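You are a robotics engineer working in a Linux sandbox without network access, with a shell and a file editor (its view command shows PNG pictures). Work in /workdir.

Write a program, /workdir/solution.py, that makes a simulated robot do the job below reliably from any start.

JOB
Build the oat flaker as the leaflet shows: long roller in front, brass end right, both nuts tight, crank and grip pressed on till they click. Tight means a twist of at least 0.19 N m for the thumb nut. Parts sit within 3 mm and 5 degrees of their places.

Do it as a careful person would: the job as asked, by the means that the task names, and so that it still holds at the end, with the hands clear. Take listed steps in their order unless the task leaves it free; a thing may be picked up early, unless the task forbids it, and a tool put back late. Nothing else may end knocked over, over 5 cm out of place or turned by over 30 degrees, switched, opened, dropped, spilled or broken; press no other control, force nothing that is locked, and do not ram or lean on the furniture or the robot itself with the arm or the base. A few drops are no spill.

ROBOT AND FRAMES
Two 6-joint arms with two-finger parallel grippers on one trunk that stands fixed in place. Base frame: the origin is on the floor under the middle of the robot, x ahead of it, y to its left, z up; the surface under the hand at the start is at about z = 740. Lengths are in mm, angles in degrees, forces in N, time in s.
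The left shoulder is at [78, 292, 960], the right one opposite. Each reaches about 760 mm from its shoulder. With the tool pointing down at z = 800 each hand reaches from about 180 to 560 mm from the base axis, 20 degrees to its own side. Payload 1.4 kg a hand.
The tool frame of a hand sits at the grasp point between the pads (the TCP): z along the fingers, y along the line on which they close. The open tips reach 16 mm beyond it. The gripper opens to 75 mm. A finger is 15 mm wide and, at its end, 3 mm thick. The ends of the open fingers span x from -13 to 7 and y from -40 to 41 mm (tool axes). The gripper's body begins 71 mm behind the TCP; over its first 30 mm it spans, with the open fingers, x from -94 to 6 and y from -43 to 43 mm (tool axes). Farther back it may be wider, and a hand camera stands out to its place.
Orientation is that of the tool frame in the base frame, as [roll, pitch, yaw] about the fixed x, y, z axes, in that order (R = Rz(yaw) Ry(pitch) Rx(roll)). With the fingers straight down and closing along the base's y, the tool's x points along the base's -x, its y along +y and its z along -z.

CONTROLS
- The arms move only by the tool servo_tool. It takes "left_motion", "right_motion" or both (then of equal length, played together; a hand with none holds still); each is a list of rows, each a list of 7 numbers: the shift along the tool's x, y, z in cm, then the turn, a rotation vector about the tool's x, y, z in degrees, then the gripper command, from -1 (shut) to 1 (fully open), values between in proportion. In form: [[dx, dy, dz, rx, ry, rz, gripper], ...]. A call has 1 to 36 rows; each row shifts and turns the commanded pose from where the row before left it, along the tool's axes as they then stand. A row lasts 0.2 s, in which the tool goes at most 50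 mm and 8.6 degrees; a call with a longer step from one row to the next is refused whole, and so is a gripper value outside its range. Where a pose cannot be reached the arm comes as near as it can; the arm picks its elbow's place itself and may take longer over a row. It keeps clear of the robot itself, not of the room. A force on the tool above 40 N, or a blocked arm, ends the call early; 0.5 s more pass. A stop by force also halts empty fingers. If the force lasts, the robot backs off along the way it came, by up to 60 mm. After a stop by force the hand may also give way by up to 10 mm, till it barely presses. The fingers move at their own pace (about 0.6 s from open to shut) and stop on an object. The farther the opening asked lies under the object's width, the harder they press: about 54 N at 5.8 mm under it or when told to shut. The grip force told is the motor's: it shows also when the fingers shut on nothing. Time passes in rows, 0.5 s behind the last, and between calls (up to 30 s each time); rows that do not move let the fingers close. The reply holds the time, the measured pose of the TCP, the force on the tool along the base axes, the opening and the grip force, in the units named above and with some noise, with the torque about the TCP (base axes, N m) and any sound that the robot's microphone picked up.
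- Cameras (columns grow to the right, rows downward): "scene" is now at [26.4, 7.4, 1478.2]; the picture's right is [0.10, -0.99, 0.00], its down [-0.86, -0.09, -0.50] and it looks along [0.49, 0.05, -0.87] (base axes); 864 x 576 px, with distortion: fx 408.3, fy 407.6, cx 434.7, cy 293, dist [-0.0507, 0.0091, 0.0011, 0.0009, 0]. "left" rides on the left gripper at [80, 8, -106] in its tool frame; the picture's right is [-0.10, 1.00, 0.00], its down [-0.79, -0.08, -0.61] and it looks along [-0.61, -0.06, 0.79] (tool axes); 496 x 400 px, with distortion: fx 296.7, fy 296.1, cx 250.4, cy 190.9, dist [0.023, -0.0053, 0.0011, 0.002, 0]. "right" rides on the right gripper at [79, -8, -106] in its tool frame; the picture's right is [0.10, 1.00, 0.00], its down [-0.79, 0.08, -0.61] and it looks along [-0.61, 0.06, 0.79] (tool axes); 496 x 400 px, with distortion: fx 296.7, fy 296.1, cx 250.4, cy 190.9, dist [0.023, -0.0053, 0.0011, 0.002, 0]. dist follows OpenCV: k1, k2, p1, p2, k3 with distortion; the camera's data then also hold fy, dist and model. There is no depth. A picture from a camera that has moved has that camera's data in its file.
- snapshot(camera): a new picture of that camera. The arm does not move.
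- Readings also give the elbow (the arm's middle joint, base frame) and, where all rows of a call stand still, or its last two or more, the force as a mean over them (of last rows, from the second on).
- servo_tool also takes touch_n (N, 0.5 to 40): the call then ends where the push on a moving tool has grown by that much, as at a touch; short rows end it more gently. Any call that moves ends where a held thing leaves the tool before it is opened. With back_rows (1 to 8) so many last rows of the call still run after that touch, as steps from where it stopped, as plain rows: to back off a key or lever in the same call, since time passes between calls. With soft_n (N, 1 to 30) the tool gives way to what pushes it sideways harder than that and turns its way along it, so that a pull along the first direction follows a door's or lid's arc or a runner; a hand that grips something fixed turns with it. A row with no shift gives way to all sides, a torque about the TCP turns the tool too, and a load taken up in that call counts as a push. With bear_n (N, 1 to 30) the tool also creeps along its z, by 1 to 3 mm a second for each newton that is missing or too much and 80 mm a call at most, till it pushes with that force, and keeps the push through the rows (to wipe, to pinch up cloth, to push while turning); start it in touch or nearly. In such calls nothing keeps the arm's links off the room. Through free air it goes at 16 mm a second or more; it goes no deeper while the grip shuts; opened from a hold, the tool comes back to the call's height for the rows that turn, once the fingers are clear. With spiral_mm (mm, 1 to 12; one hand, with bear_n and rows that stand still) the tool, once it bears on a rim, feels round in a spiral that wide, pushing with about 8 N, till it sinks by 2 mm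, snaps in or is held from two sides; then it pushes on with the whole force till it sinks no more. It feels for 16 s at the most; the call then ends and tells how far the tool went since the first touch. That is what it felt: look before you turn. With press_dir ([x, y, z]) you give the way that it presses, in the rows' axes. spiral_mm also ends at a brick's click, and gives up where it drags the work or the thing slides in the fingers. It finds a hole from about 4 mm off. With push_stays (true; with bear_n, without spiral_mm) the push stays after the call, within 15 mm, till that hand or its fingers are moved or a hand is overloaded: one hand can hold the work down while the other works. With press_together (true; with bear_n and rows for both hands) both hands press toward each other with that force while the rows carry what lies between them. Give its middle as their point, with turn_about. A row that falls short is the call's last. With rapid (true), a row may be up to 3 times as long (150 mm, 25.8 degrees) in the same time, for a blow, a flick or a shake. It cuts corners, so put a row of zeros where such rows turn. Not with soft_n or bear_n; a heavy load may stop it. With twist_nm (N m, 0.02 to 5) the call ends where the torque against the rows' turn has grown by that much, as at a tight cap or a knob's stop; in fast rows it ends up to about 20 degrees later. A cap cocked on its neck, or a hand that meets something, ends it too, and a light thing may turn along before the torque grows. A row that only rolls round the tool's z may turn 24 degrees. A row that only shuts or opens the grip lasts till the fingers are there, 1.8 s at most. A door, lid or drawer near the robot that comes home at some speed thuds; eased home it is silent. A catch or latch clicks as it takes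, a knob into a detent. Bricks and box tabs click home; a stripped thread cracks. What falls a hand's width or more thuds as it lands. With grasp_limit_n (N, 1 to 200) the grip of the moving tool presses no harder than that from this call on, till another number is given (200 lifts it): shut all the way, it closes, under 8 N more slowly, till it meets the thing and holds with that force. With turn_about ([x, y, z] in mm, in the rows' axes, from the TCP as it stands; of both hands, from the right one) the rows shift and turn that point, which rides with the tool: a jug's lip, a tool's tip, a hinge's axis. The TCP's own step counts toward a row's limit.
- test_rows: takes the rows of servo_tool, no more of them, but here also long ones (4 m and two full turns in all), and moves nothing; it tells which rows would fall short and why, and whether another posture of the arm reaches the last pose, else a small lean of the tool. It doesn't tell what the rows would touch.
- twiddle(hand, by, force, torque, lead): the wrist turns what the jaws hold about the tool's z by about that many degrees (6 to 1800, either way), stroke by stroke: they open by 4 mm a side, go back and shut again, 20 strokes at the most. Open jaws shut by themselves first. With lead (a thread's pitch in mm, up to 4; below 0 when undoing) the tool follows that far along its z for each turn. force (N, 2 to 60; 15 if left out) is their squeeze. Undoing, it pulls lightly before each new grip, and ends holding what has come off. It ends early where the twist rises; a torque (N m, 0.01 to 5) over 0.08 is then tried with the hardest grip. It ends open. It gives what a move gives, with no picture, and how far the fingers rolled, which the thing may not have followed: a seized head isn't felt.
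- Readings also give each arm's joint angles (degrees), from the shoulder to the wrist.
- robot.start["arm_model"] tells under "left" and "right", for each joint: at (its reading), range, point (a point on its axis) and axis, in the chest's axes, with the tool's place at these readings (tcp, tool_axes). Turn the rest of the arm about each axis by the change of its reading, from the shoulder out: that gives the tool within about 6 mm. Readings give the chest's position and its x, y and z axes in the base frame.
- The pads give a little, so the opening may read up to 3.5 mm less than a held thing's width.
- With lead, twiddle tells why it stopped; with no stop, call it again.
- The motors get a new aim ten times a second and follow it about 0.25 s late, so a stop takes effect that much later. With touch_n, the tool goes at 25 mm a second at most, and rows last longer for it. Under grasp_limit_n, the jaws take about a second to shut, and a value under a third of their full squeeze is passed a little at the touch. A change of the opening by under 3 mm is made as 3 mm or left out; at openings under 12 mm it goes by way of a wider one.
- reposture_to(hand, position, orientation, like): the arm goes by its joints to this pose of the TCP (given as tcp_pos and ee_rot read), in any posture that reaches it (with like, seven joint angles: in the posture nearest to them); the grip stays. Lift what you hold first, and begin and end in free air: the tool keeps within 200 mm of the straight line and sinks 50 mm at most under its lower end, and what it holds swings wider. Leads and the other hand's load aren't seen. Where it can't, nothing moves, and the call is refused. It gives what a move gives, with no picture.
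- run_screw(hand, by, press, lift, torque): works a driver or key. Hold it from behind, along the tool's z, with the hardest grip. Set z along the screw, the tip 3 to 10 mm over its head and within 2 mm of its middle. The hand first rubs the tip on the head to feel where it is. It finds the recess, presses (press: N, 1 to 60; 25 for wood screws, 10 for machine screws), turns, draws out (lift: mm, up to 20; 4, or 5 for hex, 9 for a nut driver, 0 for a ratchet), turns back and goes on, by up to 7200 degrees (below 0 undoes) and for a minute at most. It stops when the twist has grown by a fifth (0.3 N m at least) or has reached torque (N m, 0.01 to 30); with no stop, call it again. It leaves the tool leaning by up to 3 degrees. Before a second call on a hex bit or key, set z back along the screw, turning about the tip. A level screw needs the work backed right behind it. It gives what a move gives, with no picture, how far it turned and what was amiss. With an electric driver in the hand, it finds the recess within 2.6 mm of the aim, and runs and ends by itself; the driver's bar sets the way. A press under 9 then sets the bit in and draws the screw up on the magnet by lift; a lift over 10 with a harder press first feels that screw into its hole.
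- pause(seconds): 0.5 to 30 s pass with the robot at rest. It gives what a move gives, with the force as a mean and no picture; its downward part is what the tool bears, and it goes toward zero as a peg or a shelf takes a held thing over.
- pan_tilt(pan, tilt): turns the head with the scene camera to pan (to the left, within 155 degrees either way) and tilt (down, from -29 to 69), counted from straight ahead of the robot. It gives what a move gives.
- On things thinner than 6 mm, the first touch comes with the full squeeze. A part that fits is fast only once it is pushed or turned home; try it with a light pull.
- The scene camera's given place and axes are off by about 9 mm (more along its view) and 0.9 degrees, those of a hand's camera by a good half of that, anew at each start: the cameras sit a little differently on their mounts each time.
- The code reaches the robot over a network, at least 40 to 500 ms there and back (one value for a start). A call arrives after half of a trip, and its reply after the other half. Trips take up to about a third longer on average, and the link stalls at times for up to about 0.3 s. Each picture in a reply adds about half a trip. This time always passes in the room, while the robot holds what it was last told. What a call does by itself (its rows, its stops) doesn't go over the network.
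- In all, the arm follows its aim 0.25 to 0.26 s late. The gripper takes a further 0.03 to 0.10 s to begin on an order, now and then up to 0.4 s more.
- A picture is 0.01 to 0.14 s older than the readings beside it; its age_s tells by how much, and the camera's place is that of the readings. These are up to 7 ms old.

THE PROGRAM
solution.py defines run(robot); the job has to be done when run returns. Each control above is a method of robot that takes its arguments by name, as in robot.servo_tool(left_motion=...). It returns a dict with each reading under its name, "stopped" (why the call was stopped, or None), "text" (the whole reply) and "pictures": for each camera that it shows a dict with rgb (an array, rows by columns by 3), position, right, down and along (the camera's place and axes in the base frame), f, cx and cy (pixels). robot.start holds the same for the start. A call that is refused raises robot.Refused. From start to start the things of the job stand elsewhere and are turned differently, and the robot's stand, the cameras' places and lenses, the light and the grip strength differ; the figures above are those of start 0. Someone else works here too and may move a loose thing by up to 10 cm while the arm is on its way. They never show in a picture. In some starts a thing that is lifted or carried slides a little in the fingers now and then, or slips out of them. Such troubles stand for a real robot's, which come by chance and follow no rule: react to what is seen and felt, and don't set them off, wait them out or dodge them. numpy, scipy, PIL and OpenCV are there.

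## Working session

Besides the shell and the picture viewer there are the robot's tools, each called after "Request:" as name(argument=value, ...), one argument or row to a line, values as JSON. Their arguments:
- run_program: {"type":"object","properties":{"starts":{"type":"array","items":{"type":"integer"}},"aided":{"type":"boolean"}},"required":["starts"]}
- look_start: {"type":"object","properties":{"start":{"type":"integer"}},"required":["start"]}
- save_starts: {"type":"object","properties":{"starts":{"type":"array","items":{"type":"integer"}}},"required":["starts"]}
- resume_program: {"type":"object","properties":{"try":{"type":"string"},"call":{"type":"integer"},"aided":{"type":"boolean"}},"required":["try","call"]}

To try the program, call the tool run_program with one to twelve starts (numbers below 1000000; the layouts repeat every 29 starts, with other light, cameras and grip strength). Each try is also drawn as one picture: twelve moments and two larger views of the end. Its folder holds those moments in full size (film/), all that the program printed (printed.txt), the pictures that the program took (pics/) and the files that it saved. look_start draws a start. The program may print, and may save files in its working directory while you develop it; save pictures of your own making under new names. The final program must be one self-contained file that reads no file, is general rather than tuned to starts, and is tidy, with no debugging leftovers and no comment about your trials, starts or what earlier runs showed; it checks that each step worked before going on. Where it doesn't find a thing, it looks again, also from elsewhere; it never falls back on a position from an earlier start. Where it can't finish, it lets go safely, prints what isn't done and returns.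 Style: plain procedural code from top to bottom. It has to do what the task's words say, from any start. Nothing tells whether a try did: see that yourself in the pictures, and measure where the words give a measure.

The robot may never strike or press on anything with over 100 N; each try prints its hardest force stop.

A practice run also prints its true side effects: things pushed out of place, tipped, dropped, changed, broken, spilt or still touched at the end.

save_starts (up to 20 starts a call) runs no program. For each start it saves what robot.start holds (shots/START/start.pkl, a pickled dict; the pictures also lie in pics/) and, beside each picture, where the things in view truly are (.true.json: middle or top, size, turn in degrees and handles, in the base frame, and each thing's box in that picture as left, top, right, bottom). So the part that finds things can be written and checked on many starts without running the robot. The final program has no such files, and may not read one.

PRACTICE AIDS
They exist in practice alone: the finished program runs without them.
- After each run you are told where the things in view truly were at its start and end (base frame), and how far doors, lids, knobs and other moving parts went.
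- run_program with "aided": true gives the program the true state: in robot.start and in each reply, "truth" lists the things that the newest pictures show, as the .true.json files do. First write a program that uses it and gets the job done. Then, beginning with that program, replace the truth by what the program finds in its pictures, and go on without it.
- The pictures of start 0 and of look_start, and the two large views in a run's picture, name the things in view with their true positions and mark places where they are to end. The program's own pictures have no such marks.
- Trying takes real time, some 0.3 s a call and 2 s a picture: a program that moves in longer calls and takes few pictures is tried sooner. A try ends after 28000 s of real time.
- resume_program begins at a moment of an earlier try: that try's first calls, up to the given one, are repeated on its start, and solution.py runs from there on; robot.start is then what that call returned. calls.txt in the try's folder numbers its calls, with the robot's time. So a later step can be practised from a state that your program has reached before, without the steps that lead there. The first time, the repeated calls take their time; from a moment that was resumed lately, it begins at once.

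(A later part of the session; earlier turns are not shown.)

```bash
cd /workdir; cat src/j_handle.py
```

```text
# ------------------------------------------------------------------ handling parts

IN_HAND = spread((0.4, 0.1, 0.4), (0.15, 0.7, 0.15))
LANE = hull_of([box((-40, 220), 80, (0, 60))], 8.0)


def track_held(view, name):
    return track(view, name, name, IN_HAND, inv(things[name]["local"]))


def is_in_place(robot, hand, name):
    """Looks at a part with a hand's camera. If it is not where it was believed to be, looks for it round there."""
    view, root, point = look(robot, hand), root_of(name), middle_of(name)
    confirm(view, [other for other in near(point, 110) if root_of(other) != root])
    if track_loose(view, root) or shown(view, name) < 70 or things[name]["vouched"]:
        return True
    if len(members_of(root)) > 1:
        track_loose(look_at(robot, hand, point, 300), root, 8)
    elif not search(view, name, point, 130) and not search(look_at(robot, hand, point, 300), name, point, 150):
        belief["phantoms"].append((things[name]["kind"], where(name)))
        lose(name)
    things[name]["vouched"] = things[name]["found"] and np.linalg.norm(middle_of(name) - point) < 3
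    return False


def check_place(robot, hand, name):
    if not is_in_place(robot, hand, name):
        raise Mishap("the %s was not where it had been seen" % name)


def outside(hold, T):
    """The pose on a hold's way out from the tool pose T at which the open hand is well clear."""
    hand, world = hold["hand"], surroundings(hold["hand"])
    poses = [shift(*hold["way"] * share) @ T for share in (1.0, 1.5, 2.0, 2.5)]
    rooms = [room(robot_shapes(hand, U, hold["opening"]), world, 15) if slack(hand, U) > 0 else -1 for U in poses]
    return poses[np.argmax(np.array(rooms) - 1.5 * np.arange(4) - 99 * (np.minimum.accumulate(rooms) < 2))]


def reach_for(robot, name, hold, grasp):
    """Brings the open fingers round a part; `grasp` is the tool's pose in the part's frame."""
    hand = hold["hand"]
    park(robot, OTHER[hand])
    travel(robot, hand, outside(hold, where(name) @ grasp), hold["opening"])
    arms[hand]["hold"] = hold
    for share in (0.55, 0.0):
        check_place(robot, hand, name)
        T = where(name) @ grasp
        if slack(hand, T) < -2 or room(robot_shapes(hand, T, hold["opening"]), surroundings(hand), 0, TABLE - 1) < -0.5:
            raise Mishap("the %s has to be taken another way" % name)
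        settle(robot, hand, shift(*hold["way"] * share) @ T, 3.0 if share else 1.3, 2.0 if share else 1.0)


def draw_back(robot, hold):
    """Opens a hand where it is and draws it back."""
    hand = hold["hand"]
    arms[hand].update(holds=None, span=0.0, exit=outside(hold, where(hand)))
    set_opening(robot, hand, hold["opening"])
    glide(robot, hand, arms[hand]["exit"], 10)
    note_trail(hand)


def take(robot, name, hold, out):
    """Grasps a part and draws it out of its place."""
    hand, shape = hold["hand"], PARTS[things[name]["kind"]]
    arm, (grasp, width, fault) = arms[hand], (grasps_of(shape)[key][hold["g"]] for key in ("pose", "width", "fault"))
    regauge(name, nearest_alike(shape, where(name), hold["pose"]))
    reach_for(robot, name, hold, grasp)
    set_opening(robot, hand, 0)
    things[name]["vouched"] = False
    if arm["width"] < 0.3 or fault < LOOSE and not width - 4.5 < arm["width"] < width + 2.5:
        loosen(name, 8 * ON_TABLE, upright(where(name), shape["centre"]))
        raise Mishap("the fingers missed the %s" % name)
    attach(name, hand)
    if fault < LOOSE:
        loosen(name, spread((0.5, 3, 0.5), (3, 1.0, 3)), inv(things[name]["local"]))
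        expect(name, inv(grasp), spread((30, 0.25, 30), (0.6, 45, 0.6)), inv(things[name]["local"]))
    else:
        loosen(name, spread(2, 10), inv(things[name]["local"]))
    arm.update(holds=name, span=width if fault < LOOSE else arm["width"], exit=shift(*out) @ where(hand))
    for _ in range(2):
        if gap(where(hand), arm["exit"])[0] > 6:
            glide(robot, hand, arm["exit"], 8)
            note_trail(hand)
    track_held(look(robot, hand), name)


def set_down(robot, name, hold):
    """Puts the part that a hand holds on the table."""
    hand, shape = hold["hand"], PARTS[things[name]["kind"]]

    def tool(height):
        return shift(z=height) @ hold["pose"] @ inv(things[name]["local"])

    travel(robot, hand, tool(25))
    view = look(robot, hand)
    track_held(view, name)
    confirm(view, near(hold["pose"][:3, 3], 130))
    settle(robot, hand, tool(7), 3.0, 2.0)
    glide(robot, hand, tool(-5), 3)
    offset = apply(where(name), shape["centre"]) - apply(hold["pose"], shape["centre"])
    lay(name, shift(*offset[:2]) @ hold["pose"], 2.0, 3.0)
    things[name]["fell"] = True
    draw_back(robot, hold)
    is_in_place(robot, hand, name)


def way_out(name):
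    """How a part is first lifted or drawn out."""
    thing = things[name]
    if thing["parent"]:
        return thing["out"]
    return Z * (45 if thing["kind"] in ("long", "short") else 25)


def move_aside(robot, names, finals=()):
    """Puts the first of these parts that can be moved down elsewhere; with final holds given, so that it comes nearer to being
    held in one of them. Returns whether there was one."""
    for name in names:
        start = stance(name, where(name), way_out(name))
        holds = stopover(name, start, finals)
        if holds:
            take(robot, name, holds[0], start["out"])
            set_down(robot, name, holds[1])
            return True
    return False


def in_the_way(shape, poses, berth):
    return [name for name in loose_things() if name not in ("base", "leaflet")
            and min(clearance(shape, T, PARTS[things[name]["kind"]], where(name), berth) for T in poses) < berth]


def clear(robot, shape, T, but):
    """Keeps a room free from now on, and moves all loose parts but one out of it. Returns how many were moved."""
    belief["reserved"].append((shape, T))
    return sum(move_aside(robot, [name]) for name in in_the_way(shape, [T], 1) if name not in (but, *FIXTURES))


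def uncover(robot, name):
    """Clears a lane from a part toward the nearer shoulder. Returns whether anything was moved."""
    point = middle_of(name)
    moved = clear(robot, LANE, shift(*point[:2], TABLE) @ turn(2, heading(shoulder(nearest_hand(point))[:3, 3] - point)), name)
    belief["reserved"].pop()
    return moved > 0


def put_away(robot, hand):
    """Puts down what a hand holds, wherever that can be done with the grasp that it has."""
    name, g = arms[hand]["holds"], arms[hand]["hold"]["g"]
    shape = PARTS[things[name]["kind"]]
    poses, crowding = spare_poses(name)
    for k, in ranked(hold_costs(shape, poses, [arms[hand]["hold"]]) + crowding, 60):
        hold = is_free(name, poses[k]) and checked_hold(stance(name, poses[k]), HANDS.index(hand), g)
        if hold:
            return set_down(robot, name, hold)
    raise Mishap("there is no room to put the %s down" % name)


def recover(robot):
    """Takes both hands out of the work and empties them."""
    for hand in HANDS[::-1]:
        arm = arms[hand]
        if not arm["holds"] and arm["opening"] < 5:
            set_opening(robot, hand, arm["hold"]["opening"])
        goal, arm["exit"] = arm["exit"], None
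        if goal is not None and gap(where(hand), goal)[0] > 8:
            glide(robot, hand, goal, 6)
    for hand, arm in arms.items():
        if arm["holds"]:
            put_away(robot, hand)


def spare(kind):
    """The parts of a kind that are still to be placed; one that is partly in its place comes before all others."""
    names = [name for name, thing in things.items() if thing["kind"] == kind and thing["found"] and not thing["placed"]]
    if not names:
        raise Mishap("no %s is to be seen" % kind)
    return [name for name in names if things[name]["parent"]] or names


def fetch(robot, kind, pose, out, **wishes):
    """Takes a part of a kind so that it can be brought to a pose. Returns its name and the hold at that pose."""
    for _ in range(5):
        names = sorted(spare(kind), key=lambda name: np.linalg.norm(middle_of(name) - pose[:3, 3]))
        for name in names:
            start, end = stance(name, where(name), way_out(name)), stance(name, pose, out, fine=True, **wishes)
            holds = common_grasp(start, end)
            if holds:
                take(robot, name, holds[0], start["out"])
                return name, holds[1]
        if not move_aside(robot, names, varied_holds(end)) and not uncover(robot, names[0]):
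            break
    raise Mishap("no %s can be held as needed" % kind)


# ------------------------------------------------------------------ fitting parts together

PLAY = dict(long=spread((0.5, 0.05, 0.05), 0.05), crank=spread((0.5, 0.05, 0.05), (2, 0.1, 0.1)))
STIR = dict(push=1.5, aside=4.0)


def fetch_for(robot, kind, host, seat, gates, out=Z, home=1.2, **wishes):
    """Takes a part for a seat on a host. Returns how it has to be fitted there.

    `out` leads away from the seat. The gates are the heights over it of the rims that the part has to be lined up with.
    Under the height `home` the part is in."""
    name, hold = fetch(robot, kind, where(host) @ seat, where(host)[:3, :3] @ out * (gates[0] + 22), **wishes)
    lever = min(60, 1.2 * PARTS[kind]["radius"]) if PARTS[kind]["spin"] is None and out[2] else 0
    return dict(name=name, hand=hold["hand"], hold=hold, host=host, local=seat @ hold["like"], out=out, gates=gates, home=home, lever=lever)


def tool_over(fit, height):
    return where(fit["host"]) @ shift(*fit["out"] * height) @ fit["local"] @ inv(things[fit["name"]]["local"])


def height_of(fit):
    return (apply(inv(where(fit["host"])), where(fit["name"])[:3, 3]) - fit["local"][:3, 3]) @ fit["out"]


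def inward(fit):
    return -where(fit["host"])[:3, :3] @ fit["out"]


def inspect(robot, fit):
    """Looks at a held part and at the work, with the head camera too if the hand's does not show both."""
    held = work = False
    for camera in (fit["hand"], "scene"):
        if not (held and work):
            view = look(robot, camera)
            held |= track_held(view, fit["name"])
            work |= track_loose(view, "base")
            if fit["host"] in PLAY:
                track(view, fit["host"], fit["host"], PLAY[fit["host"]], EYE)
    return held and work


def lead(robot, fit, heights, push=0.0, aside=0.0):
    """Aims the part at these heights over its seat, one a row, with a push behind it.

    Meanwhile it is stirred sideways and about its way with a fading force, so that it finds its fit."""
    hand, way = fit["hand"], inward(fit)
    point = where(fit["name"])[:3, 3]
    first = np.cross(way, X if abs(way[0]) < 0.7 else Y)
    first /= np.linalg.norm(first)
    phases, rows = dice.uniform(0, 2 * np.pi, 5), []
    for k, height in enumerate(heights):
        wave = np.sin(2 * np.pi * k / np.array([6.1, 4.6, 9.7, 5.3, 4.0]) + phases) * (k < len(heights) - 1)
        start = min(1, (k + 1) / 3)
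        stir = start * aside * (1 - 0.6 * k / len(heights)) * wave
        wrench = start * push * way + stir[0] * first + stir[1] * np.cross(way, first), fit["lever"] * stir[2] * way
        rows.append(bearing_on(hand, tool_over(fit, height), point, *wrench) + 1.3 * FRICTION * np.r_[wave[[3, 4, 4]], 0, 0, 0])
    play_joints(robot, {hand: rows})


def line_up(robot, fit, height):
    """Holds the part still, by sight, straight before its seat."""
    hand = fit["hand"]
    for _ in range(4):
        settle(robot, hand, tool_over(fit, height), tries=1)
        inspect(robot, fit)
        off = untwist(inv(where(fit["name"])) @ where(fit["host"]) @ shift(*fit["out"] * height_of(fit)) @ fit["local"])
        if np.linalg.norm(off[:3]) < 1.1 and np.degrees(np.linalg.norm(off[3:])) < 0.8:
            return


def slide_on(robot, fit):
    """Leads a part on toward its seat, stirring it where it catches. Returns whether it came home."""
    stalls = 0
    while stalls < 3 and height_of(fit) > fit["home"]:
        before = height_of(fit)
        if not stalls:
            goal = max(0, before - 24, *[gate - 4 for gate in fit["gates"] if gate < before + 3])
            pace = np.clip((before - goal) / 8, 1, 3)
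            lead(robot, fit, np.r_[np.arange(before - pace, goal, -pace), goal, goal, goal])
            moved = before - height_of(fit) > max(1.5, min(before - goal - 2, 12))
        else:
            at_gate = min(abs(before + 0.5 - gate) for gate in fit["gates"]) < 2.5
            lead(robot, fit, [before - 1] * 20, *((STIR["push"], STIR["aside"]) if at_gate else (1 + 2 * stalls, 3)))
            moved = before - height_of(fit) > 2.2
        stalls = 0 if moved else stalls + 1
    relax(robot, fit["hand"])
    if stalls:
        inspect(robot, fit)
    return height_of(fit) < fit["home"] + 1.3


def slide_in(robot, fit):
    """Leads a part past its gates to its seat. If it sticks, draws it back and tries anew."""
    for _ in range(10):
        if height_of(fit) > fit["gates"][0]:
            line_up(robot, fit, fit["gates"][0] + 4)
        if slide_on(robot, fit):
            return
        lead(robot, fit, height_of(fit) + np.array([2, 4, 6, 8, 8]))
    raise Mishap("the %s would not go in" % fit["name"])


def insert(robot, fit):
    """Carries a held part to its seat and sets it in. One that slips out close by is taken to have dropped in."""
    name, hand, gate = fit["name"], fit["hand"], fit["gates"][0]
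    travel(robot, hand, tool_over(fit, gate + 22))
    if not inspect(robot, fit):
        loosen(name, 8 * IN_HAND, inv(things[name]["local"]))
        if not track_held(look(robot, hand), name):
            raise Mishap("the %s has shifted in the fingers" % name)
    try:
        settle(robot, hand, tool_over(fit, gate + 8), tries=1)
        slide_in(robot, fit)
    except Mishap:
        if things[name]["found"]:
            raise
        things[name]["found"] = True


def let_go(robot, fit):
    """Leaves a part on its host."""
    things[fit["name"]]["out"] = inward(fit) * (height_of(fit) - fit["gates"][0] - 22)
    attach(fit["name"], fit["host"])
    draw_back(robot, fit["hold"])


def find_among(view, name, host, poses, sd):
    """Believes a part to have that one of several poses on a host which fits the picture best; the first is favoured.
    Returns whether it is seen there."""
    cov, covers, fits = belief["cov"], covers_for(view, name), []
    for k, local in enumerate(poses):
        belief["cov"] = cov.copy()
        put(name, host, local, sd)
        fit = judged(view, name, covers)
        fits.append((fit["trust"] + 0.02 * (k == 0), fit, local, belief["cov"]))
    _, fit, things[name]["local"], belief["cov"] = max(fits, key=lambda found: found[0])
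    if fit["trust"] > 0.45:
        take_fit(fit, fit["slope"])
    return fit["trust"] > 0.45


def views_of(robot, hand, name):
    """Pictures of a part on the work: from where a hand is and then, as long as more are asked for, from round about."""
    point = middle_of(name)
    for eye, aside in ((hand, None), (hand, 0), (OTHER[hand], 0), (hand, 45 * SIDE[hand])):
        if aside is not None:
            park(robot, OTHER[eye])
        view = look(robot, eye) if aside is None else look_at(robot, eye, point, 250, aside)
        things[name]["found"] = False
        track_loose(view, "base")
        things[name]["found"] = True
        yield view


def check_seated(robot, hand, name, seat, out):
    """Makes sure by sight that a part that was let go sits in its seat."""
    host, left, doubts = things[name]["parent"], things[name]["local"], 0
    seat = nearest_alike(PARTS[things[name]["kind"]], seat, left)
    for view in views_of(robot, hand, name):
        if find_among(view, name, host, [shift(*out * height) @ seat for height in (0, 3, 6, 12)] + [left], spread(0.6, 0.7)):
            distance, angle = gap(things[name]["local"], seat)
            if distance < 2.4 and angle < 4:
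                expect(name, seat, spread(0.5, 0.5))
                things[name]["placed"] = True
                return
            doubts += 1
            if doubts > 1:
                raise Mishap("the %s does not sit in its place" % name)
    if not doubts:
        lose(name)
    raise Mishap("the %s is not to be seen in its place" % name)
```

```bash
cd /workdir; cat src/l_job.py
```

```text
# ------------------------------------------------------------------ the steps of the leaflet

NUT_OPENING = 36.0
NUT_TORQUE = 0.33
CRANK_ROOM = hull_of([box((88, 290), (-70, 35), (0, 60))], 8.0)
FINGERTIPS = np.array([(x, y, 16.0) for x in (-5, 6.3) for y in (-3, 3)])


def mount(robot, kind, host, seat, gates):
    """Fetches a part and sets it down into its seat on the host."""
    fit = fetch_for(robot, kind, host, seat, gates)
    insert(robot, fit)
    let_go(robot, fit)
    check_seated(robot, fit["hand"], fit["name"], seat, Z)


def mount_bearing(robot, side, back):
    cheek = min((name for name in things if things[name]["kind"] == "cheek"), key=lambda name: -side * things[name]["local"][0, 3])
    mount(robot, "bearing", cheek, shift(0, 18.6 * back * np.sign(things[cheek]["local"][1, 1]), 75.4), [30])


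def nut_stroke(name, seat):
    """The hand that can turn a nut farthest in one go, and the tool's poses on the base for that stroke."""
    strokes = []
    for hand in HANDS:
        world = surroundings(hand, (name,), PARKED[OTHER[hand]])
        grasps = sorted((seat @ turn(2, angle) @ DOWN @ shift(-0.5, 0, -22) for angle in range(0, 360, 6)),
                        key=lambda grasp: joints_for(hand, where("base") @ grasp)[5])

        def is_good(grasp):
            T = where("base") @ grasp
            return min(slack(hand, T), slack(hand, shift(z=22) @ T) + 2) > 3 and room(robot_shapes(hand, T, NUT_OPENING), world, 2) >= 2

        strokes += [(hand, list(run)) for good, run in itertools.groupby(grasps, is_good) if good]
    hand, grasps = max(strokes, key=lambda stroke: len(stroke[1]), default=(None, []))
    if len(grasps) < 5:
        raise Mishap("there is no room to turn the %s" % name)
    return hand, grasps


def twist_felt(hand):
    return -arms[hand]["torque"] @ where(hand)[:3, 2]


def tighten(robot, hand, end):
    """Turns a firmly held nut on, never with much more than the twist that is wanted, as far as the tool pose `end`.
    Returns whether it bore that twist."""
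    for _ in range(60):
        T = where(hand)
        if gap(T, end)[1] < 4:
            return False
        play_joints(robot, {hand: [bearing_on(hand, T, T[:3, 3], 0 * Z, 1000 * (NUT_TORQUE + 0.1) * T[:3, 2])] * 3})
        log("TIGHTEN", "%.2f" % twist_felt(hand), tw(inv(T) @ where(hand)), arms[hand]["force"], arms[hand]["width"])
        if twist_felt(hand) > NUT_TORQUE:
            return True
    return False


def run_down(robot, name, seat):
    """Screws a nut down, stroke by stroke, in a light grip that slips when the nut is home, and then tightens it.
    Returns the hand."""
    hand, grasps = nut_stroke(name, seat)
    hold, firm = dict(hand=hand, opening=NUT_OPENING, way=22 * Z), False
    log("STROKE", hand, len(grasps) * 6)
    reach_for(robot, name, hold, inv(things[name]["local"]) @ grasps[0])
    for _ in range(6 + 900 // len(grasps)):
        poses = [where("base") @ grasp for grasp in grasps]
        set_opening(robot, hand, 0, 200 if firm else STIR.get("clutch", 10))
        if not 20 < arms[hand]["width"] < 27:
            raise Mishap("the fingers missed the %s" % name)
        if firm and tighten(robot, hand, poses[-1]):
            after_tight(robot, hand)
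            draw_back(robot, hold)
            return hand
        if not firm:
            play_joints(robot, {hand: [bearing_on(hand, T, T[:3, 3], -1.5 * Z) for T in poses]})
        firm = twist_felt(hand) > 0.1
        log("TURNED", "%.2f" % twist_felt(hand), tw(inv(poses[-1]) @ where(hand)), arms[hand]["force"], arms[hand]["width"])
        set_opening(robot, hand, NUT_OPENING)
        reached = np.argmin([gap(T, where(hand))[1] for T in poses])
        play_joints(robot, {hand: [joint_aim(hand, T) for T in poses[reached::-1]]})
        view = look(robot, hand)
        track_loose(view, "base")
        track(view, name, name, spread((0.1, 0.1, 0.7), 0.1), EYE)
        log("NUT", tw(inv(seat) @ things[name]["local"]))
        settle(robot, hand, where("base") @ grasps[0], 1.5, 1.5)
    raise Mishap("the %s would not go tight" % name)


def screw_nut(robot, side):
    """Sets a nut on its rod and turns it down till it is tight."""
    seat = shift(45 * side, 0, 137.9)
    if not things[spare("nut")[0]]["parent"]:
        fit = fetch_for(robot, "nut", "base", seat, [10.1], home=6.5, axial=True)
        insert(robot, fit)
        let_go(robot, fit)
    name = spare("nut")[0]
    for view in views_of(robot, nearest_hand(middle_of(name)), name):
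        if find_among(view, name, "base", [shift(z=height) @ seat for height in (5, 2, 8)], spread((0.7, 0.7, 1.5), 1.5)):
            return check_seated(robot, run_down(robot, name, seat), name, seat, Z)
    lose(name)
    raise Mishap("the %s is not on its rod" % name)


def find_swing(robot):
    """Looks how far the crank has swung about its shaft."""
    hub = shift(*things["crank"]["local"][:3, 3] * X)
    for far, aside in ((240, 35), (280, 10), (240, 60)):
        view = look_at(robot, "right", apply(where("base"), (105, -5, 75)), far, aside)
        track_loose(view, "base")
        if find_among(view, "crank", "long", [hub @ turn(0, angle) for angle in (0, 15, 30, 45, 60, 75, 90, 105, -15, -30)],
                      spread((2, 0.4, 0.4), (6, 1.5, 1.5))):
            log("SWING", tw(inv(where("base")) @ where("crank")), "on long", tw(things["crank"]["local"]))
            return
    raise Mishap("the crank is not to be seen on its shaft")


def press_pose(hand, name, point, way):
    """The pose in which shut fingertips lie on a point of a part, to push it along a way with the least strain on the wrist."""
    poses = np.array([frame(point, np.cross(Y + Z, way), way) @ turn(1, dip) @ turn(0, swing) @ turn(2, roll)
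                      for dip in range(-45, 46, 15) for swing in range(-45, 46, 15) for roll in range(0, 360, 30)])
    for T in poses:
        ahead = FINGERTIPS @ (way @ T[:3, :3])
        T[:3, 3] -= T[:3, :3] @ FINGERTIPS[ahead > ahead.max() - 0.5].mean(0)
    strain = [np.linalg.norm(lead_for(hand, T, point, way)[3:]) for T in poses]
    cost = pose_cost(hand, poses, 0, (-30 * way, 8 * way)) + 4 * np.array(strain) + 4 * (1 - poses[:, :3, 2] @ way)
    worlds = [surroundings(hand, skip, PARKED[OTHER[hand]]) for skip in ((), (name, things[name]["parent"]))]
    for k, in ranked(cost, 200):
        if all(room(robot_shapes(hand, shift(*way * ahead) @ poses[k], 0), worlds[int(ahead > 0)], 4) >= 4 for ahead in (-30, -12, 1)):
            return poses[k]
    raise Mishap("there is no room to press on the %s" % name)


def touch(robot, hand, name, point, way):
    """Lays shut fingertips on a point of a part. Returns the tool's pose and that point, as they are then known."""
    grasp, point = inv(where(name)) @ press_pose(hand, name, point, way), apply(inv(where(name)), point)
    travel(robot, hand, shift(*-30 * way) @ where(name) @ grasp, 0)
    arms[hand]["hold"] = dict(opening=0)
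    for before in (14, 7):
        track_loose(look(robot, hand), "base")
        settle(robot, hand, shift(*-before * way) @ where(name) @ grasp)
    glide(robot, hand, shift(*way) @ where(name) @ grasp, 2)
    return where(name) @ grasp, apply(where(name), point)


def press_crank(robot):
    """Holds the work down with the left hand and presses on the crank's hub with the right, ever harder, till it clicks."""
    down, along = where("base")[:3, :3] @ (0.34, 0, -0.94), -where("base")[:3, 0]
    rest, spot = touch(robot, "left", "deck", apply(where("base"), (-25, -38, 137.9)), down)
    T, hub = touch(robot, "right", "crank", apply(where("crank"), (15.4, 0, 0)), along)
    play_joints(robot, {"left": [bearing_on("left", rest, spot, force * down) for force in range(3, 25, 3)]})
    log("BRACED", arms["left"]["force"], tw(inv(rest) @ where("left")), "tool", inv(where("base"))[:3, :3] @ T[:3, 2] * 10)
    for force in range(4, 42, 3):
        if belief["clicked"] or -arms["right"]["force"] @ along > 34 or (where("right") - T)[:3, 3] @ along > 14:
            break
        play_joints(robot, {"right": [bearing_on("right", T, hub, (force - less) * along) for less in (2, 1, 0, 0)]})
        log("PRESS", force, inv(where("base"))[:3, :3] @ (where("right") - T)[:3, 3], tw(inv(T) @ where("right"))[3:],
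            inv(where("base"))[:3, :3] @ arms["right"]["force"], "left", arms["left"]["force"], belief["clicked"])
    for hand in HANDS[::-1]:
        relax(robot, hand)
        glide(robot, hand, arms[hand]["exit"], 6)
    loosen("long", spread((1, 0.1, 0.1), 0.1))
    track_loose(look(robot, "right"), "base", 2)
    park(robot, "left")


def slip_on(robot, name, host, seat, gate, **wishes):
    """Fetches a part and slips it onto its pin as far as it goes lightly."""
    fit = fetch_for(robot, name, host, seat, [gate], X, 3.0, **wishes)
    belief["clicked"] = False
    insert(robot, fit)
    let_go(robot, fit)


def mount_crank(robot):
    if not things["crank"]["parent"]:
        clear(robot, CRANK_ROOM, where("base"), "crank")
        regauge("long", nearest_alike(PARTS["long"], where("long"), where("base")))
        loosen("long", spread((1.2, 0.1, 0.1), 0.1))
        slip_on(robot, "crank", "long", shift(86), 12, likes=np.array([turn(0, angle) for angle in range(0, 91, 15)]))
    find_swing(robot)
    if not belief["clicked"]:
        press_crank(robot)
        find_swing(robot)
    if not belief["clicked"]:
        raise Mishap("the crank did not click")
    things["crank"]["placed"] = True


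def find_bore(robot):
    """Looks at one end of the grip to tell which end has the bore."""
    point = middle_of(spare("grip")[0])
    hand = nearest_hand(point)
    aside = (heading(where("grip")[:3, 0]) - heading(point - shoulder(hand)[:3, 3]) + 90) % 180 - 90
    view = look_at(robot, hand, point, 190, np.clip(aside, -60, 60) * (abs(where("grip")[2, 0]) < 0.5))
    check_place(robot, hand, "grip")
    T = inv(camera_of(view)) @ where("grip")
    end = 47 * (inv(T)[0, 3] > 23)
    middle, rim = (np.median(look_up(view["tone"][None], 0, pixels(view, apply(T, ring(0, (0, 0), radius, end))))[:, 0]) for radius in (2, 7.5))
    log("BORE end", end, "contrast", rim - middle, "eye", inv(T)[:3, 3])
    if (rim - middle > 0.2) == (end > 0):
        regauge("grip", where("grip") @ shift(47) @ turn(2, 180))


def squeeze_grip(robot):
    """Presses the grip home between the fingers, one on its end and one behind the crank, and lets the crank hang straight."""
    grasps = np.array([frame((29, 0, -62.7), side * X, -Z) @ turn(1, angle) @ shift(-x, 0, -z)
                       for side in BOTH for angle in range(0, 360, 10) for x, z in ((-1.5, 7), (-0.5, 10))])
    world = surroundings("right", (), PARKED["left"])
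    for k, in ranked(pose_cost("right", where("crank") @ grasps, 75), 80):
        found = access("right", where("crank") @ grasps[k], (75, 70), world)
        if found:
            hold = dict(hand="right", opening=found[0], way=found[1])
            reach_for(robot, "crank", hold, grasps[k])
            set_opening(robot, "right", 0)
            log("SQUEEZED", arms["right"]["width"], belief["clicked"], arms["right"]["force"])
            attach("crank", "right")
            glide(robot, "right", where("base") @ shift(86, -18.6, 100.2) @ inv(things["crank"]["local"]), 2, True)
            attach("crank", "long")
            log("HUNG", arms["right"]["width"], belief["clicked"], tw(inv(where("base")) @ where("crank")))
            return draw_back(robot, hold)
    raise Mishap("there is no room to press the grip on")


def mount_grip(robot):
    seat = shift(10.2, 0, -62.7)
    if not things["grip"]["parent"]:
        find_bore(robot)
        slip_on(robot, "grip", "crank", seat, 17.6)
    find_swing(robot)
    squeeze_grip(robot)
    if not belief["clicked"]:
        raise Mishap("the grip did not click")
    find_swing(robot)
    check_seated(robot, "right", "grip", seat, X)


def start_box(robot, seat, short):
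    """Sets the box between the cheeks as far as a hand that holds its front wall can go under the deck."""
    seat = shift(y=-short) @ seat
    fit = fetch_for(robot, "box", "base", shift(z=3) @ seat, [106 - short], -Y)
    insert(robot, fit)
    fit["local"] = shift(y=1.0, z=-1) @ seat
    glide(robot, fit["hand"], tool_over(fit, 0), 1.5)
    let_go(robot, fit)
    put("box", "base", seat, spread((0.7, 2, 0.3), (0.3, 0.3, 1)))
    track_loose(look(robot, fit["hand"]), "base")


def slide_box(robot):
    """Starts the box from the front and pushes it to the stop bar with a fingertip on its knob."""
    seat = shift(0, 0.9, 18.7)
    if not things["box"]["parent"]:
        start_box(robot, seat, 59.5)
    hand, way, short = nearest_hand(middle_of("base")), where("base")[:3, 1], seat[1, 3] - things["box"]["local"][1, 3]

    def tool(left):
        tip = frame(apply(where("base") @ seat, (0, -70.5 - left, 26)), np.cross(Z, way), way)
        return tip @ turn(1, 50 + 0.3 * left) @ turn(2, 90 * SIDE[hand]) @ shift(-0.6, 0, -16)

    park(robot, OTHER[hand])
    travel(robot, hand, tool(short + 18), 0)
    arms[hand]["hold"] = dict(opening=0)
    track_loose(look(robot, hand), "base")
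    settle(robot, hand, tool(short + 8))
    rows = [joint_aim(hand, tool(left)) for left in np.arange(short + 5, -2, -3)]
    push = lead_for(hand, tool(0), tool(0)[:3, 3], 2.5 * way)
    play_joints(robot, {hand: rows + [rows[-1] + share * push for share in (0.3, 0.6, 1, 1, 0.5, 0)]})
    put("box", "base", shift(y=min(0, (where(hand) - tool(0))[:3, 3] @ way)) @ seat, spread(1, 0.5))
    glide(robot, hand, tool(25), 6)
    glide(robot, hand, shift(z=50) @ tool(70), 12)
    arms[hand]["exit"] = None
    check_seated(robot, hand, "box", seat, -Y)


STEPS = ([("base", place_base)]
         + [("cheek", mount, "cheek", "base", shift(45 * side, 0, 13.2), [136, 5.5]) for side in BOTH]
         + [("bearing", mount_bearing, side, back) for back in (1, -1) for side in BOTH]
         + [("short roller", mount, "short", "base", shift(0, 18.6, 100.2), [36, 22]),
            ("long roller", mount, "long", "base", shift(0, -18.6, 100.2), [36, 22])]
         + [("keeper", mount, "keeper", "base", shift(45 * side, 0, 105.2), [32, 13.3]) for side in BOTH]
         + [("deck", mount, "deck", "base", shift(0, 0, 130.2), [20.6])]
         + [("nut", screw_nut, side) for side in BOTH]
         + [("crank", mount_crank), ("grip", mount_grip),
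            ("hopper", mount, "hopper", "deck", shift(z=1.2), [6.5]),
            ("lid", mount, "lid", "hopper", shift(z=80.5), [7.5]), ("box", slide_box)])


def attempt(robot, label, step, *details):
    """Does a step, starting it anew after a mishap. Returns whether it got done."""
    for _ in range(10):
        try:
            recover(robot)
            step(robot, *details)
            return True
        except (Mishap, robot.Refused) as trouble:
            print("%s: %s" % (label, trouble))
    return False


def withdraw(robot):
    for hand in HANDS:
        park(robot, hand, 75)


def do_step(robot, step, *details):
    refresh(robot)
    step(robot, *details)


def run(robot):
    begin(robot)
    left = list(STEPS)
    if attempt(robot, "finding the parts", survey):
        while left and attempt(robot, left[0][0], do_step, *left[0][1:]):
            left.pop(0)
    attempt(robot, "drawing back", withdraw)
    print("not done: " + ", ".join(step[0] for step in left) if left else "done")
```

```bash
cd /workdir; cat src/f_find.py src/i_look.py
```

```text
# ------------------------------------------------------------------ finding things

def colour_table():
    """How well each quantised colour suits each material."""
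    grid = np.stack(np.meshgrid(*[np.arange(64)] * 3, indexing="ij"), -1).reshape(-1, 3) * TONE_STEP + TONE_LOW
    grid, table = (grid * (1, 1, 0.25)).astype(np.float32), []
    for tolerance, *line in PALETTE.values():
        line, away = np.array(line, np.float32) * (1, 1, 0.25), np.inf
        for a, b in zip(line, line[1:]):
            share = np.clip((grid - a) @ (b - a) / ((b - a) @ (b - a)), 0, 1)
            away = np.minimum(away, np.linalg.norm(grid - a - share[:, None] * (b - a), axis=1))
        table.append(1 / (1 + (away / tolerance / 1.3) ** 6))
    return np.array(table, np.float32).reshape(-1, 64, 64, 64)


TONE_LOW, TONE_STEP = np.array([-0.6, -1.3, -3.0]), np.array([0.028, 0.027, 0.056])
SUITS = colour_table()
ON_TABLE = spread((0.5, 0.5, 0.05), (0.03, 0.03, 0.3))
TABLE_CELLS = np.array([(x, y, TABLE) for x in range(270, 680, 12) for y in range(-480, 600, 12)], float)


def camera_of(view):
    return where(view["rides"]) @ view["mount"]


def known_shapes(skip):
    return [(PARTS[thing["kind"]], where(name)) for name, thing in things.items() if name != skip and thing["found"]]


def covers_for(view, skip=None):
    """All that may hide a thing in a picture, in the camera's frame."""
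    back = inv(camera_of(view))
    known = [(shape, back @ T) for shape, T in known_shapes(skip)]
    return [(shape, T) for shape, T in view["shades"] + known if apply(T, shape["mid"])[2] > -shape["radius"]]


def covered(view, covers):
    """The mask of the pixels that show one of the covers, with the picture's border."""
    mask = np.ones(view["rgb"].shape[:2], np.uint8)
    mask[1:-1, 1:-1] = 0
    for shape, T in covers:
        for s in shape["solids"]:
            Q = apply(T, s["points"])
            if Q[:, 2].min() > 5:
                cv2.fillConvexPoly(mask, cv2.convexHull(np.round(pixels(view, Q)).astype(np.int32)), 1)
    return mask[None] > 0


def colour_maps(view):
    """How well each pixel suits each material, judged against the bare table."""
    if "colours" not in view:
        tone = np.log(cv2.GaussianBlur(view["rgb"].astype(np.float32), (0, 0), 0.6) + 10)
        Q = apply(inv(camera_of(view)), TABLE_CELLS)
        uv = in_sight(view, Q, True, [])[1]
        uv = np.round(uv[~look_up(covered(view, covers_for(view)), 0, uv)]).astype(int)
        if len(uv) > 25 or view["rides"] not in belief["white"]:
            bare = tone[uv[:, 1], uv[:, 0]] if len(uv) else tone.reshape(-1, 3)
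            belief["white"][view["rides"]] = np.median(bare[bare[:, 2] >= np.percentile(bare[:, 2], 30)], axis=0)
        tone -= belief["white"][view["rides"]]
        tone = np.stack([tone[..., 0] - tone[..., 1], tone[..., 2] - tone[..., 1], tone[..., 1]], -1)
        a, b, c = np.moveaxis(np.clip((tone - TONE_LOW) / TONE_STEP + 0.5, 0, 63).astype(int), -1, 0)
        view["colours"] = SUITS[:, a, b, c]
    return view["colours"]


def sight(shape, eye):
    """A few edge and face points of a shape that show from about this place."""
    eye = eye - shape["mid"]
    far = np.linalg.norm(eye)
    key = (*np.round(eye / far * 5), np.round(np.log2(far)))
    if key not in shape["sights"]:
        T, edge = shift(*-eye - shape["mid"]), shape["edge"]
        Q = apply(T, edge[:, :3])
        shows = ((edge[:, 6:9] * Q).sum(1) * (edge[:, 9:12] * Q).sum(1) < 0) | (edge[:, 12] == 0)
        shows[shows] = ~hidden(shape, T, Q[shows])
        edges = thinned(shows * edge[:, 13] * np.linalg.norm(np.cross(edge[:, 3:6], Q), axis=1), 60)
        Q = apply(T, shape["skin"][::3])
        faces = 3 * thinned(np.maximum(-(shape["normals"][::3] * Q).sum(1), 0) * ~hidden(shape, T, Q), 24)
        shape["sights"][key] = edge[edges, :3], edge[edges, 3:6], shape["skin"][faces], shape["paint"][faces]
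    return shape["sights"][key]


def sweep(view, shape, rest, middle, reach, mask):
    """Scores a shape lying in this way all over a part of the table. Returns the best poses with their scores."""
    back, eye = inv(camera_of(view)), camera_of(view)[:3, 3]
    far = max(np.linalg.norm(eye - middle), 150)
    pitch = max(min(shape["radius"] / 14, 9.0), 1.5 * far / view["f"])
    edges, colours = edge_map(view, int(np.clip(round(pitch * view["f"] / far / 2.2), 1, 5))), colour_maps(view)
    steps = np.arange(-reach, reach, pitch)
    cells = np.stack(np.meshgrid(steps + middle[0], steps + middle[1], [middle[2]]), -1).reshape(-1, 3)
    cells = cells[(cells[:, 0] > 200) & (cells[:, 0] < 860) & (np.linalg.norm(cells - middle, axis=1) < reach)]
    Q = apply(back, cells + apply(rest, shape["centre"]))
    index, uv = in_sight(view, Q, True, [])
    size = int(0.7 * shape["radius"] * view["f"] / far) + 1
    paints, counts = np.unique(shape["paint"], return_counts=True)
    likely = cv2.blur(np.tensordot(counts / counts.sum(), colours[paints], 1) * ~mask[0], (size, size))
    busy = cv2.blur((edge_map(view, 1).max(0) > 0.4) * ~mask[0] * 1.0, (2 * size, 2 * size))
    cells = cells[index[(look_up(likely[None], 0, uv) > 0.12) & (look_up(busy[None], 0, uv) > min(0.12, 2.0 / size))]]
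    upright_axis = [k for k in range(3) if abs(rest[2, k]) > 0.99]
    full = 1 if shape["spin"] in upright_axis else 180 if len(shape["twins"]) > 1 and 2 in upright_axis else 360
    yaws = np.arange(*shape.get("yaws", (0, full)), np.clip(np.degrees(1.3 * pitch / shape["radius"]), 3, 15))
    tiles, member = np.unique(np.round(cells / (far / 4)), axis=0, return_inverse=True)
    rows = []
    for tile in range(len(tiles)):
        spots = cells[member.ravel() == tile]
        centre, Q = spots.mean(0), apply(back, spots).astype(np.float32)[:, None]
        for yaw in yaws:
            T = turn(2, yaw) @ rest
            P, along, skin, paint = sight(shape, apply(inv(T), eye - centre))
            uv = pixels(view, Q + (apply(T, skin) @ back[:3, :3].T).astype(np.float32))
            blind = look_up(mask, 0, uv)
            colour = np.where(blind, 0.4, look_up(colours, paint, uv)).mean(1)
            good = np.flatnonzero((colour > 0.45) & (blind.mean(1) < 0.75))
            if len(good):
                ends = pixels(view, apply(back @ shift(*centre) @ T, np.stack([P, P + along])))
                uv = pixels(view, Q[good] + (apply(T, P) @ back[:3, :3].T).astype(np.float32))
                edge = look_up(edges, direction((ends[1] - ends[0])[:, ::-1] * (-1, 1)), uv)
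                score = np.where(look_up(mask, 0, uv), 0.15, edge).mean(1) * colour[good]
                rows += [(score[k], *spots[good[k]], yaw) for k in np.argsort(-score)[:6]]
    rows, best = np.array(rows).reshape(-1, 5), []
    while len(rows) and len(best) < 6:
        top = rows[rows[:, 0].argmax()]
        best.append((top[0], shift(*top[1:4]) @ turn(2, top[4]) @ rest))
        rows = rows[(np.linalg.norm(rows[:, 1:4] - top[1:4], axis=1) > 2.5 * pitch) | (np.abs(wrap(rows[:, 4] - top[4])) > 25)]
    return best


def judged(view, name, covers, start=None):
    """Fits a thing near where it is believed to be, and rates the fit by edges and colours."""
    shape = PARTS[things[name]["kind"]]
    T, slope = relative(name, view["rides"])
    T, doubt = inv(view["mount"]) @ T, slope @ belief["cov"] @ slope.T
    if start is None:
        fit = match_shape(view, shape, T, doubt, covers)
    else:
        fit = fit_edges(view, shape, inv(camera_of(view)) @ start, T, doubt, covers, (4, 2.5, 1.5, 1))
    fit.update(slope=slope, merit=0.0, trust=0.0)
    if fit["quality"] > 0:
        index, uv, area = seen_skin(view, shape, fit["pose"], covers)
        suits = look_up(colour_maps(view), shape["paint"][index], uv)
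        fit["colour"] = (suits @ area + 8) / (area.sum() + 10)
        fit["merit"] = fit["quality"] * min(1.0, 0.15 + fit["colour"] / 0.8) - 0.003 * fit["strain"]
        fit["trust"] = fit["quality"] * min(1.0, 0.6 + 0.6 * fit["colour"]) - 0.003 * fit["strain"]
    return fit


def nearest_alike(shape, T, to):
    """Of the poses in which a shape looks as at T, the nearest to another."""
    poses = T @ shape["alike"]
    T = poses[np.einsum("nij,ij->n", poses[:, :3, :3], to[:3, :3]).argmax()]
    if shape["spin"] is None:
        return T
    return T @ turn(shape["spin"], np.degrees(untwist(inv(T) @ to)[3 + shape["spin"]]))


def lay(name, T, mm=4.0, degrees=6.0):
    """Believes a thing to lie on the table at about this pose."""
    put(name, None, T, spread((mm, mm, 0.3), (0.4, 0.4, degrees)), upright(T, PARTS[things[name]["kind"]]["centre"]))


def whole_length(view, shape, T):
    """How many pixels of edge a shape would show in a picture without bounds or covers."""
    boundless = dict(view, rgb=np.empty((3000, 3000, 0)), cx=1500, cy=1500)
    return seen_edges(boundless, shape, T, [])[3].sum() + 1e-9


def search(view, name, middle=(450, 50), reach=620, least=0.47, level=0.0):
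    """Looks for a thing round a place, on the table or on a level of the work. Where it is not seen, the belief stays as it was."""
    thing, shape = things[name], PARTS[things[name]["kind"]]
    before, cov = dict(thing), belief["cov"].copy()
    covers = covers_for(view, name)
    mask = covered(view, view["shades"] if level else covers)
    rests = shape["rests"][:None if thing["fell"] else shape["usual"]]
    poses = [found for rest in rests for found in sweep(view, shape, rest, np.array([*middle[:2], TABLE + level]), reach, mask)]
    fits = []
    for _, T in sorted(poses, key=lambda found: -found[0])[:10]:
        lay(name, T)
        fit = judged(view, name, covers, T)
        if fit["merit"] > 0:
            pose = camera_of(view) @ fit["pose"]
            clash = (any(clearance(shape, pose, other, U, 0) < -5 for other, U in known_shapes(name))
                     or any(gap(pose, U)[0] < 12 for kind, U in belief["phantoms"] if kind == thing["kind"]))
            fit["rank"] = -1 if clash else fit["merit"] - 0.25 * max(0.9 - fit["length"] / whole_length(view, shape, fit["pose"]), 0)
            fits.append((fit, T))
    fit, T = max(fits, key=lambda pair: pair[0]["rank"], default=(dict(rank=-1), None))
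    thing.update(before)
    belief["cov"] = cov
    if fit["rank"] < least:
        return None
    if thing["found"] and thing["parent"] is None:
        same = judged(view, name, covers, nearest_alike(shape, camera_of(view) @ fit["pose"], where(name)))
        if same["quality"] > fit["quality"] - 0.04 and same["strain"] < 22:
            take_fit(same, same["slope"])
            return fit
    lay(name, T)
    take_fit(fit, fit["slope"])
    thing["found"] = True
    return fit


def shown(view, name):
    """How many pixels of a thing's edges ought to show in a picture."""
    return seen_edges(view, PARTS[things[name]["kind"]], inv(camera_of(view)) @ where(name), covers_for(view, name))[3].sum()


def track(view, name, mover, sd, axes, least=0.42):
    """Fits a thing after `mover`, which it is or rides on, may have shifted by about `sd` or, rarely, much more."""
    cov, covers, fits = belief["cov"], covers_for(view, name), []
    for scale in (1, 6):
        belief["cov"] = cov.copy()
        loosen(mover, sd * scale, axes)
        fits.append((judged(view, name, covers), belief["cov"]))
    near, far = fits[0][0], fits[1][0]
    fit, belief["cov"] = fits[int(far["trust"] > max(near["trust"] + 0.04 + 20 / (far["length"] + 1), least + 0.05))]
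    if fit["trust"] > least:
        take_fit(fit, fit["slope"])
    return fit["trust"] > least


def members_of(root):
    return [name for name, thing in things.items() if thing["found"] and root_of(name) == root]


def track_loose(view, root, scale=1):
    """Fits a thing that stands on the table and may have been nudged, with all that is built on it."""
    members = members_of(root)
    plainest = max(members, key=lambda name: shown(view, name))
    seen = track(view, plainest, root, scale * ON_TABLE, upright(where(root), PARTS[things[root]["kind"]]["centre"]))
    merits = confirm(view, set(members) - {plainest})
    return seen or max(merits.values(), default=0) > 0.5


def confirm(view, names, least=0.45):
    """Fits the named things that show well enough, the plainest first. Returns the merit of each."""
    sizes = {name: shown(view, name) for name in names if things[name]["found"]}
    merits = {}
    for name in sorted(sizes, key=sizes.get, reverse=True):
        if sizes[name] > 70:
            fit = judged(view, name, covers_for(view, name))
            merits[name] = fit["merit"]
            if fit["merit"] > least:
                take_fit(fit, fit["slope"])
    return merits


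def tie_in(view):
    """Finds a camera's pose from all things in its picture at once, while that pose is still in much doubt."""
    back = inv(camera_of(view))
    sizes = {name: shown(view, name) for name, thing in things.items() if thing["found"] and name != "leaflet"}
    plainest = max(sizes, key=sizes.get)
    shape, rows = PARTS[things[plainest]["kind"]], []
    for name in sizes:
        own, T = PARTS[things[name]["kind"]], inv(where(plainest)) @ where(name)
        edge = own["edge"][seen_edges(view, own, back @ where(name), covers_for(view, name))[0]]
        rows.append(np.c_[apply(T, edge[:, :3]), edge[:, 3:6] @ T[:3, :3].T, np.zeros((len(edge), 7)), edge[:, 13]])
    whole, T = dict(edge=np.vstack(rows), mid=np.zeros(3), radius=0), back @ where(plainest)
    slope = relative(plainest, view["rides"])[1]
    doubt = slope @ belief["cov"] @ slope.T
    starts = [T] + guesses(view, whole, T, doubt, view["shades"], 8) + guesses(view, shape, T, doubt, view["shades"], 8)
    fits = [fit_edges(view, whole, start, T, doubt, view["shades"], (8, 5, 3, 2)) for start in starts]
    best = max(fits, key=lambda fit: fit["quality"] - 0.002 * fit.get("strain", 0))
    if best["quality"] > 0.6:
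        learn(slope, untwist(inv(T) @ best["pose"]), np.diag(spread(1.5, 0.5) ** 2))
        confirm(view, sizes, 0.52)
    return best["quality"] > 0.6


# ------------------------------------------------------------------ looking

STOCK = dict(base=1, deck=1, box=1, lid=1, leaflet=1, hopper=1, long=1, short=1, rack=1, cheek=2, crank=1, keeper=2, grip=1, nut=2,
             bearing=4)
FIXTURES = ("leaflet", "rack")
LOOKOUTS = [(x, y, TABLE) for x in (330, 560) for y in (-380, -130, 120, 340, 540)]


def begin(robot):
    arms.clear()
    things.clear()
    belief.update(cov=np.zeros((0, 0)), white={}, phantoms=[], reserved=[], clicked=False)
    for hand in HANDS:
        reading, picture = reading_in(robot.start, hand), robot.start["pictures"][hand]
        arms[hand] = dict(error=ARM_USUAL.copy(), block=new_block(ARM_SPREAD), reading=reading, aim=reading, opening=75.0, holds=None,
                          span=0.0, exit=None, trail=np.zeros(6), given=inv(reading) @ camera_place(picture),
                          mount=find_mount(new_view(picture), hand, robot.start[hand + "_grip_width"]))
    note_reply(robot.start)
    add_thing("scene", None)
    for kind, count in STOCK.items():
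        for k in range(count):
            add_thing(kind if count == 1 else "%s %d" % (kind, k + 1), kind)


def look(robot, camera):
    reply = robot.snapshot(camera=camera)
    belief["clicked"] |= "click" in reply["text"]
    view = dict(new_view(reply["pictures"][camera]), rides=camera, mount=EYE, shades=[])
    if camera in HANDS:
        arm = arms[camera]
        note_reading(camera, camera_place(view) @ inv(arm["given"]))
        if arm["mount"] is None and arm["width"] > 70:
            arm["mount"] = find_mount(view, camera, arm["width"])
        view["mount"] = MOUNT[camera] if arm["mount"] is None else arm["mount"]
        view["shades"] = [(shape, inv(view["mount"]) @ T) for shape, T in own_shades(camera, max(arm["width"], arm["span"]))]
    for hand in set(HANDS) - {camera}:
        T = where(hand)
        links = robot_shapes(hand, T, arms[hand]["width"]) + [(UPPER_LINK, chain(hand, joints_for(hand, T))[1], 0)]
        view["shades"] += [(shape, inv(camera_of(view)) @ U) for shape, U, _ in links]
    return view


def nearest_hand(point):
    return "left" if point[1] > 0 else "right"


def look_at(robot, hand, point, far, aside=0):
    """Takes a picture of a place with a hand's camera, from this far and, if it can, this much from the side."""
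    world = surroundings(hand)
    for more, swing, tilt in itertools.product((0, 50, 110, 180), (aside, aside / 2, 0, -25), (0, 18, -15, 35, 50)):
        T = turn(2, heading(point - shoulder(hand)[:3, 3]) + swing) @ turn(1, -tilt) @ DOWN
        T[:3, 3] = point - apply(T @ MOUNT[hand], (0, 0, far + more))
        if slack(hand, T) > 4 and room(robot_shapes(hand, T, 75), world, 35) >= 35:
            travel(robot, hand, T, 75)
            return look(robot, hand)
    raise Mishap("no place to look from")


def middle_of(name):
    return apply(where(name), PARTS[things[name]["kind"]]["mid"])


def loose_things():
    return [name for name, thing in things.items() if thing["found"] and thing["parent"] is None]


def near(point, reach):
    """The known things round a place that are not in a hand."""
    return [name for name, thing in things.items() if thing["found"] and thing["parent"] not in HANDS and name != "leaflet"
            and np.linalg.norm(middle_of(name) - point) < reach + PARTS[thing["kind"]]["radius"] / 2]


def missing():
    return [name for name, thing in things.items() if thing["kind"] and not thing["found"]]


def hunt(robot):
    """Looks from close by, all over the table and on top of the work, for the parts that the head camera does not show."""
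    for aside in (0, 40, -40):
        spots = [(*middle_of(name)[:2], TABLE) for name in missing() if things[name]["fell"]]
        for spot in np.array(spots + [(*middle_of("base")[:2], TABLE)] * bool(spots) + LOOKOUTS):
            if not set(missing()) - set(FIXTURES):
                return
            hand = nearest_hand(spot - (0, aside, 0))
            park(robot, OTHER[hand])
            try:
                view = look_at(robot, hand, spot, 300, aside)
            except Mishap:
                continue
            confirm(view, near(spot, 160))
            for name in missing():
                if name != "leaflet" and not search(view, name, spot, 200, 0.52) and things[name]["fell"]:
                    search(view, name, middle_of("base"), 95, 0.55, 137.9 if things["deck"]["placed"] else 18.7)


def note_bench():
    """Notes the bounds within which there must be table, given that it is about square to the robot and all things lie on it."""
    feet = np.array([P[:2] for shape, T in known_shapes(None) for P in apply(T, shape["points"]) if P[2] < TABLE + 15])
    normals = np.array([turn(2, side + slant)[:2, 0] for side in range(0, 360, 90) for slant in (-6, 0, 6)])
    belief["bench"] = np.c_[normals, -(feet @ normals.T).max(0)]


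def survey(robot):
    """Finds all things with the head camera, and ties both hands' cameras to it by way of the base."""
    note_reply(robot.pan_tilt(pan=5, tilt=60))
    for hand in HANDS:
        park(robot, hand, 75)
    put("scene", None, camera_place(robot.snapshot(camera="scene")["pictures"]["scene"]), spread((9, 9, 12), 1.0))
    view = look(robot, "scene")
    for name in missing():
        search(view, name, least=0.35 if name == "base" else 0.47)
    if not things["base"]["found"]:
        hunt(robot)
    for hand in HANDS:
        fits = 0
        for aside, far in ((0, 340), (30, 320), (-25, 380), (15, 420)):
            fits += fits < 2 and tie_in(look_at(robot, hand, apply(where("base"), (0, 0, 30)), far, aside * SIDE[hand]))
        park(robot, hand)
    hunt(robot)
    note_bench()


def refresh(robot):
    """Checks with the head camera that the loose things are still where they were, and finds those that are not."""
    for hand in HANDS:
        park(robot, hand)
    view, gone = look(robot, "scene"), []
    for root in set(loose_things()) - set(FIXTURES):
        name = max(members_of(root), key=lambda name: shown(view, name))
        if shown(view, name) > 0.6 * whole_length(view, PARTS[things[name]["kind"]], inv(camera_of(view)) @ where(name)):
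            if judged(view, name, covers_for(view, name))["merit"] < 0.4:
                gone.append(root)
    for root in sorted(gone):
        if len(members_of(root)) > 1:
            track_loose(view, root, 8)
        else:
            search(view, root, middle_of(root), 135)
    for name in missing():
        if name not in FIXTURES and not search(view, name, middle_of(name), 135):
            search(view, name)
    hunt(robot)
```

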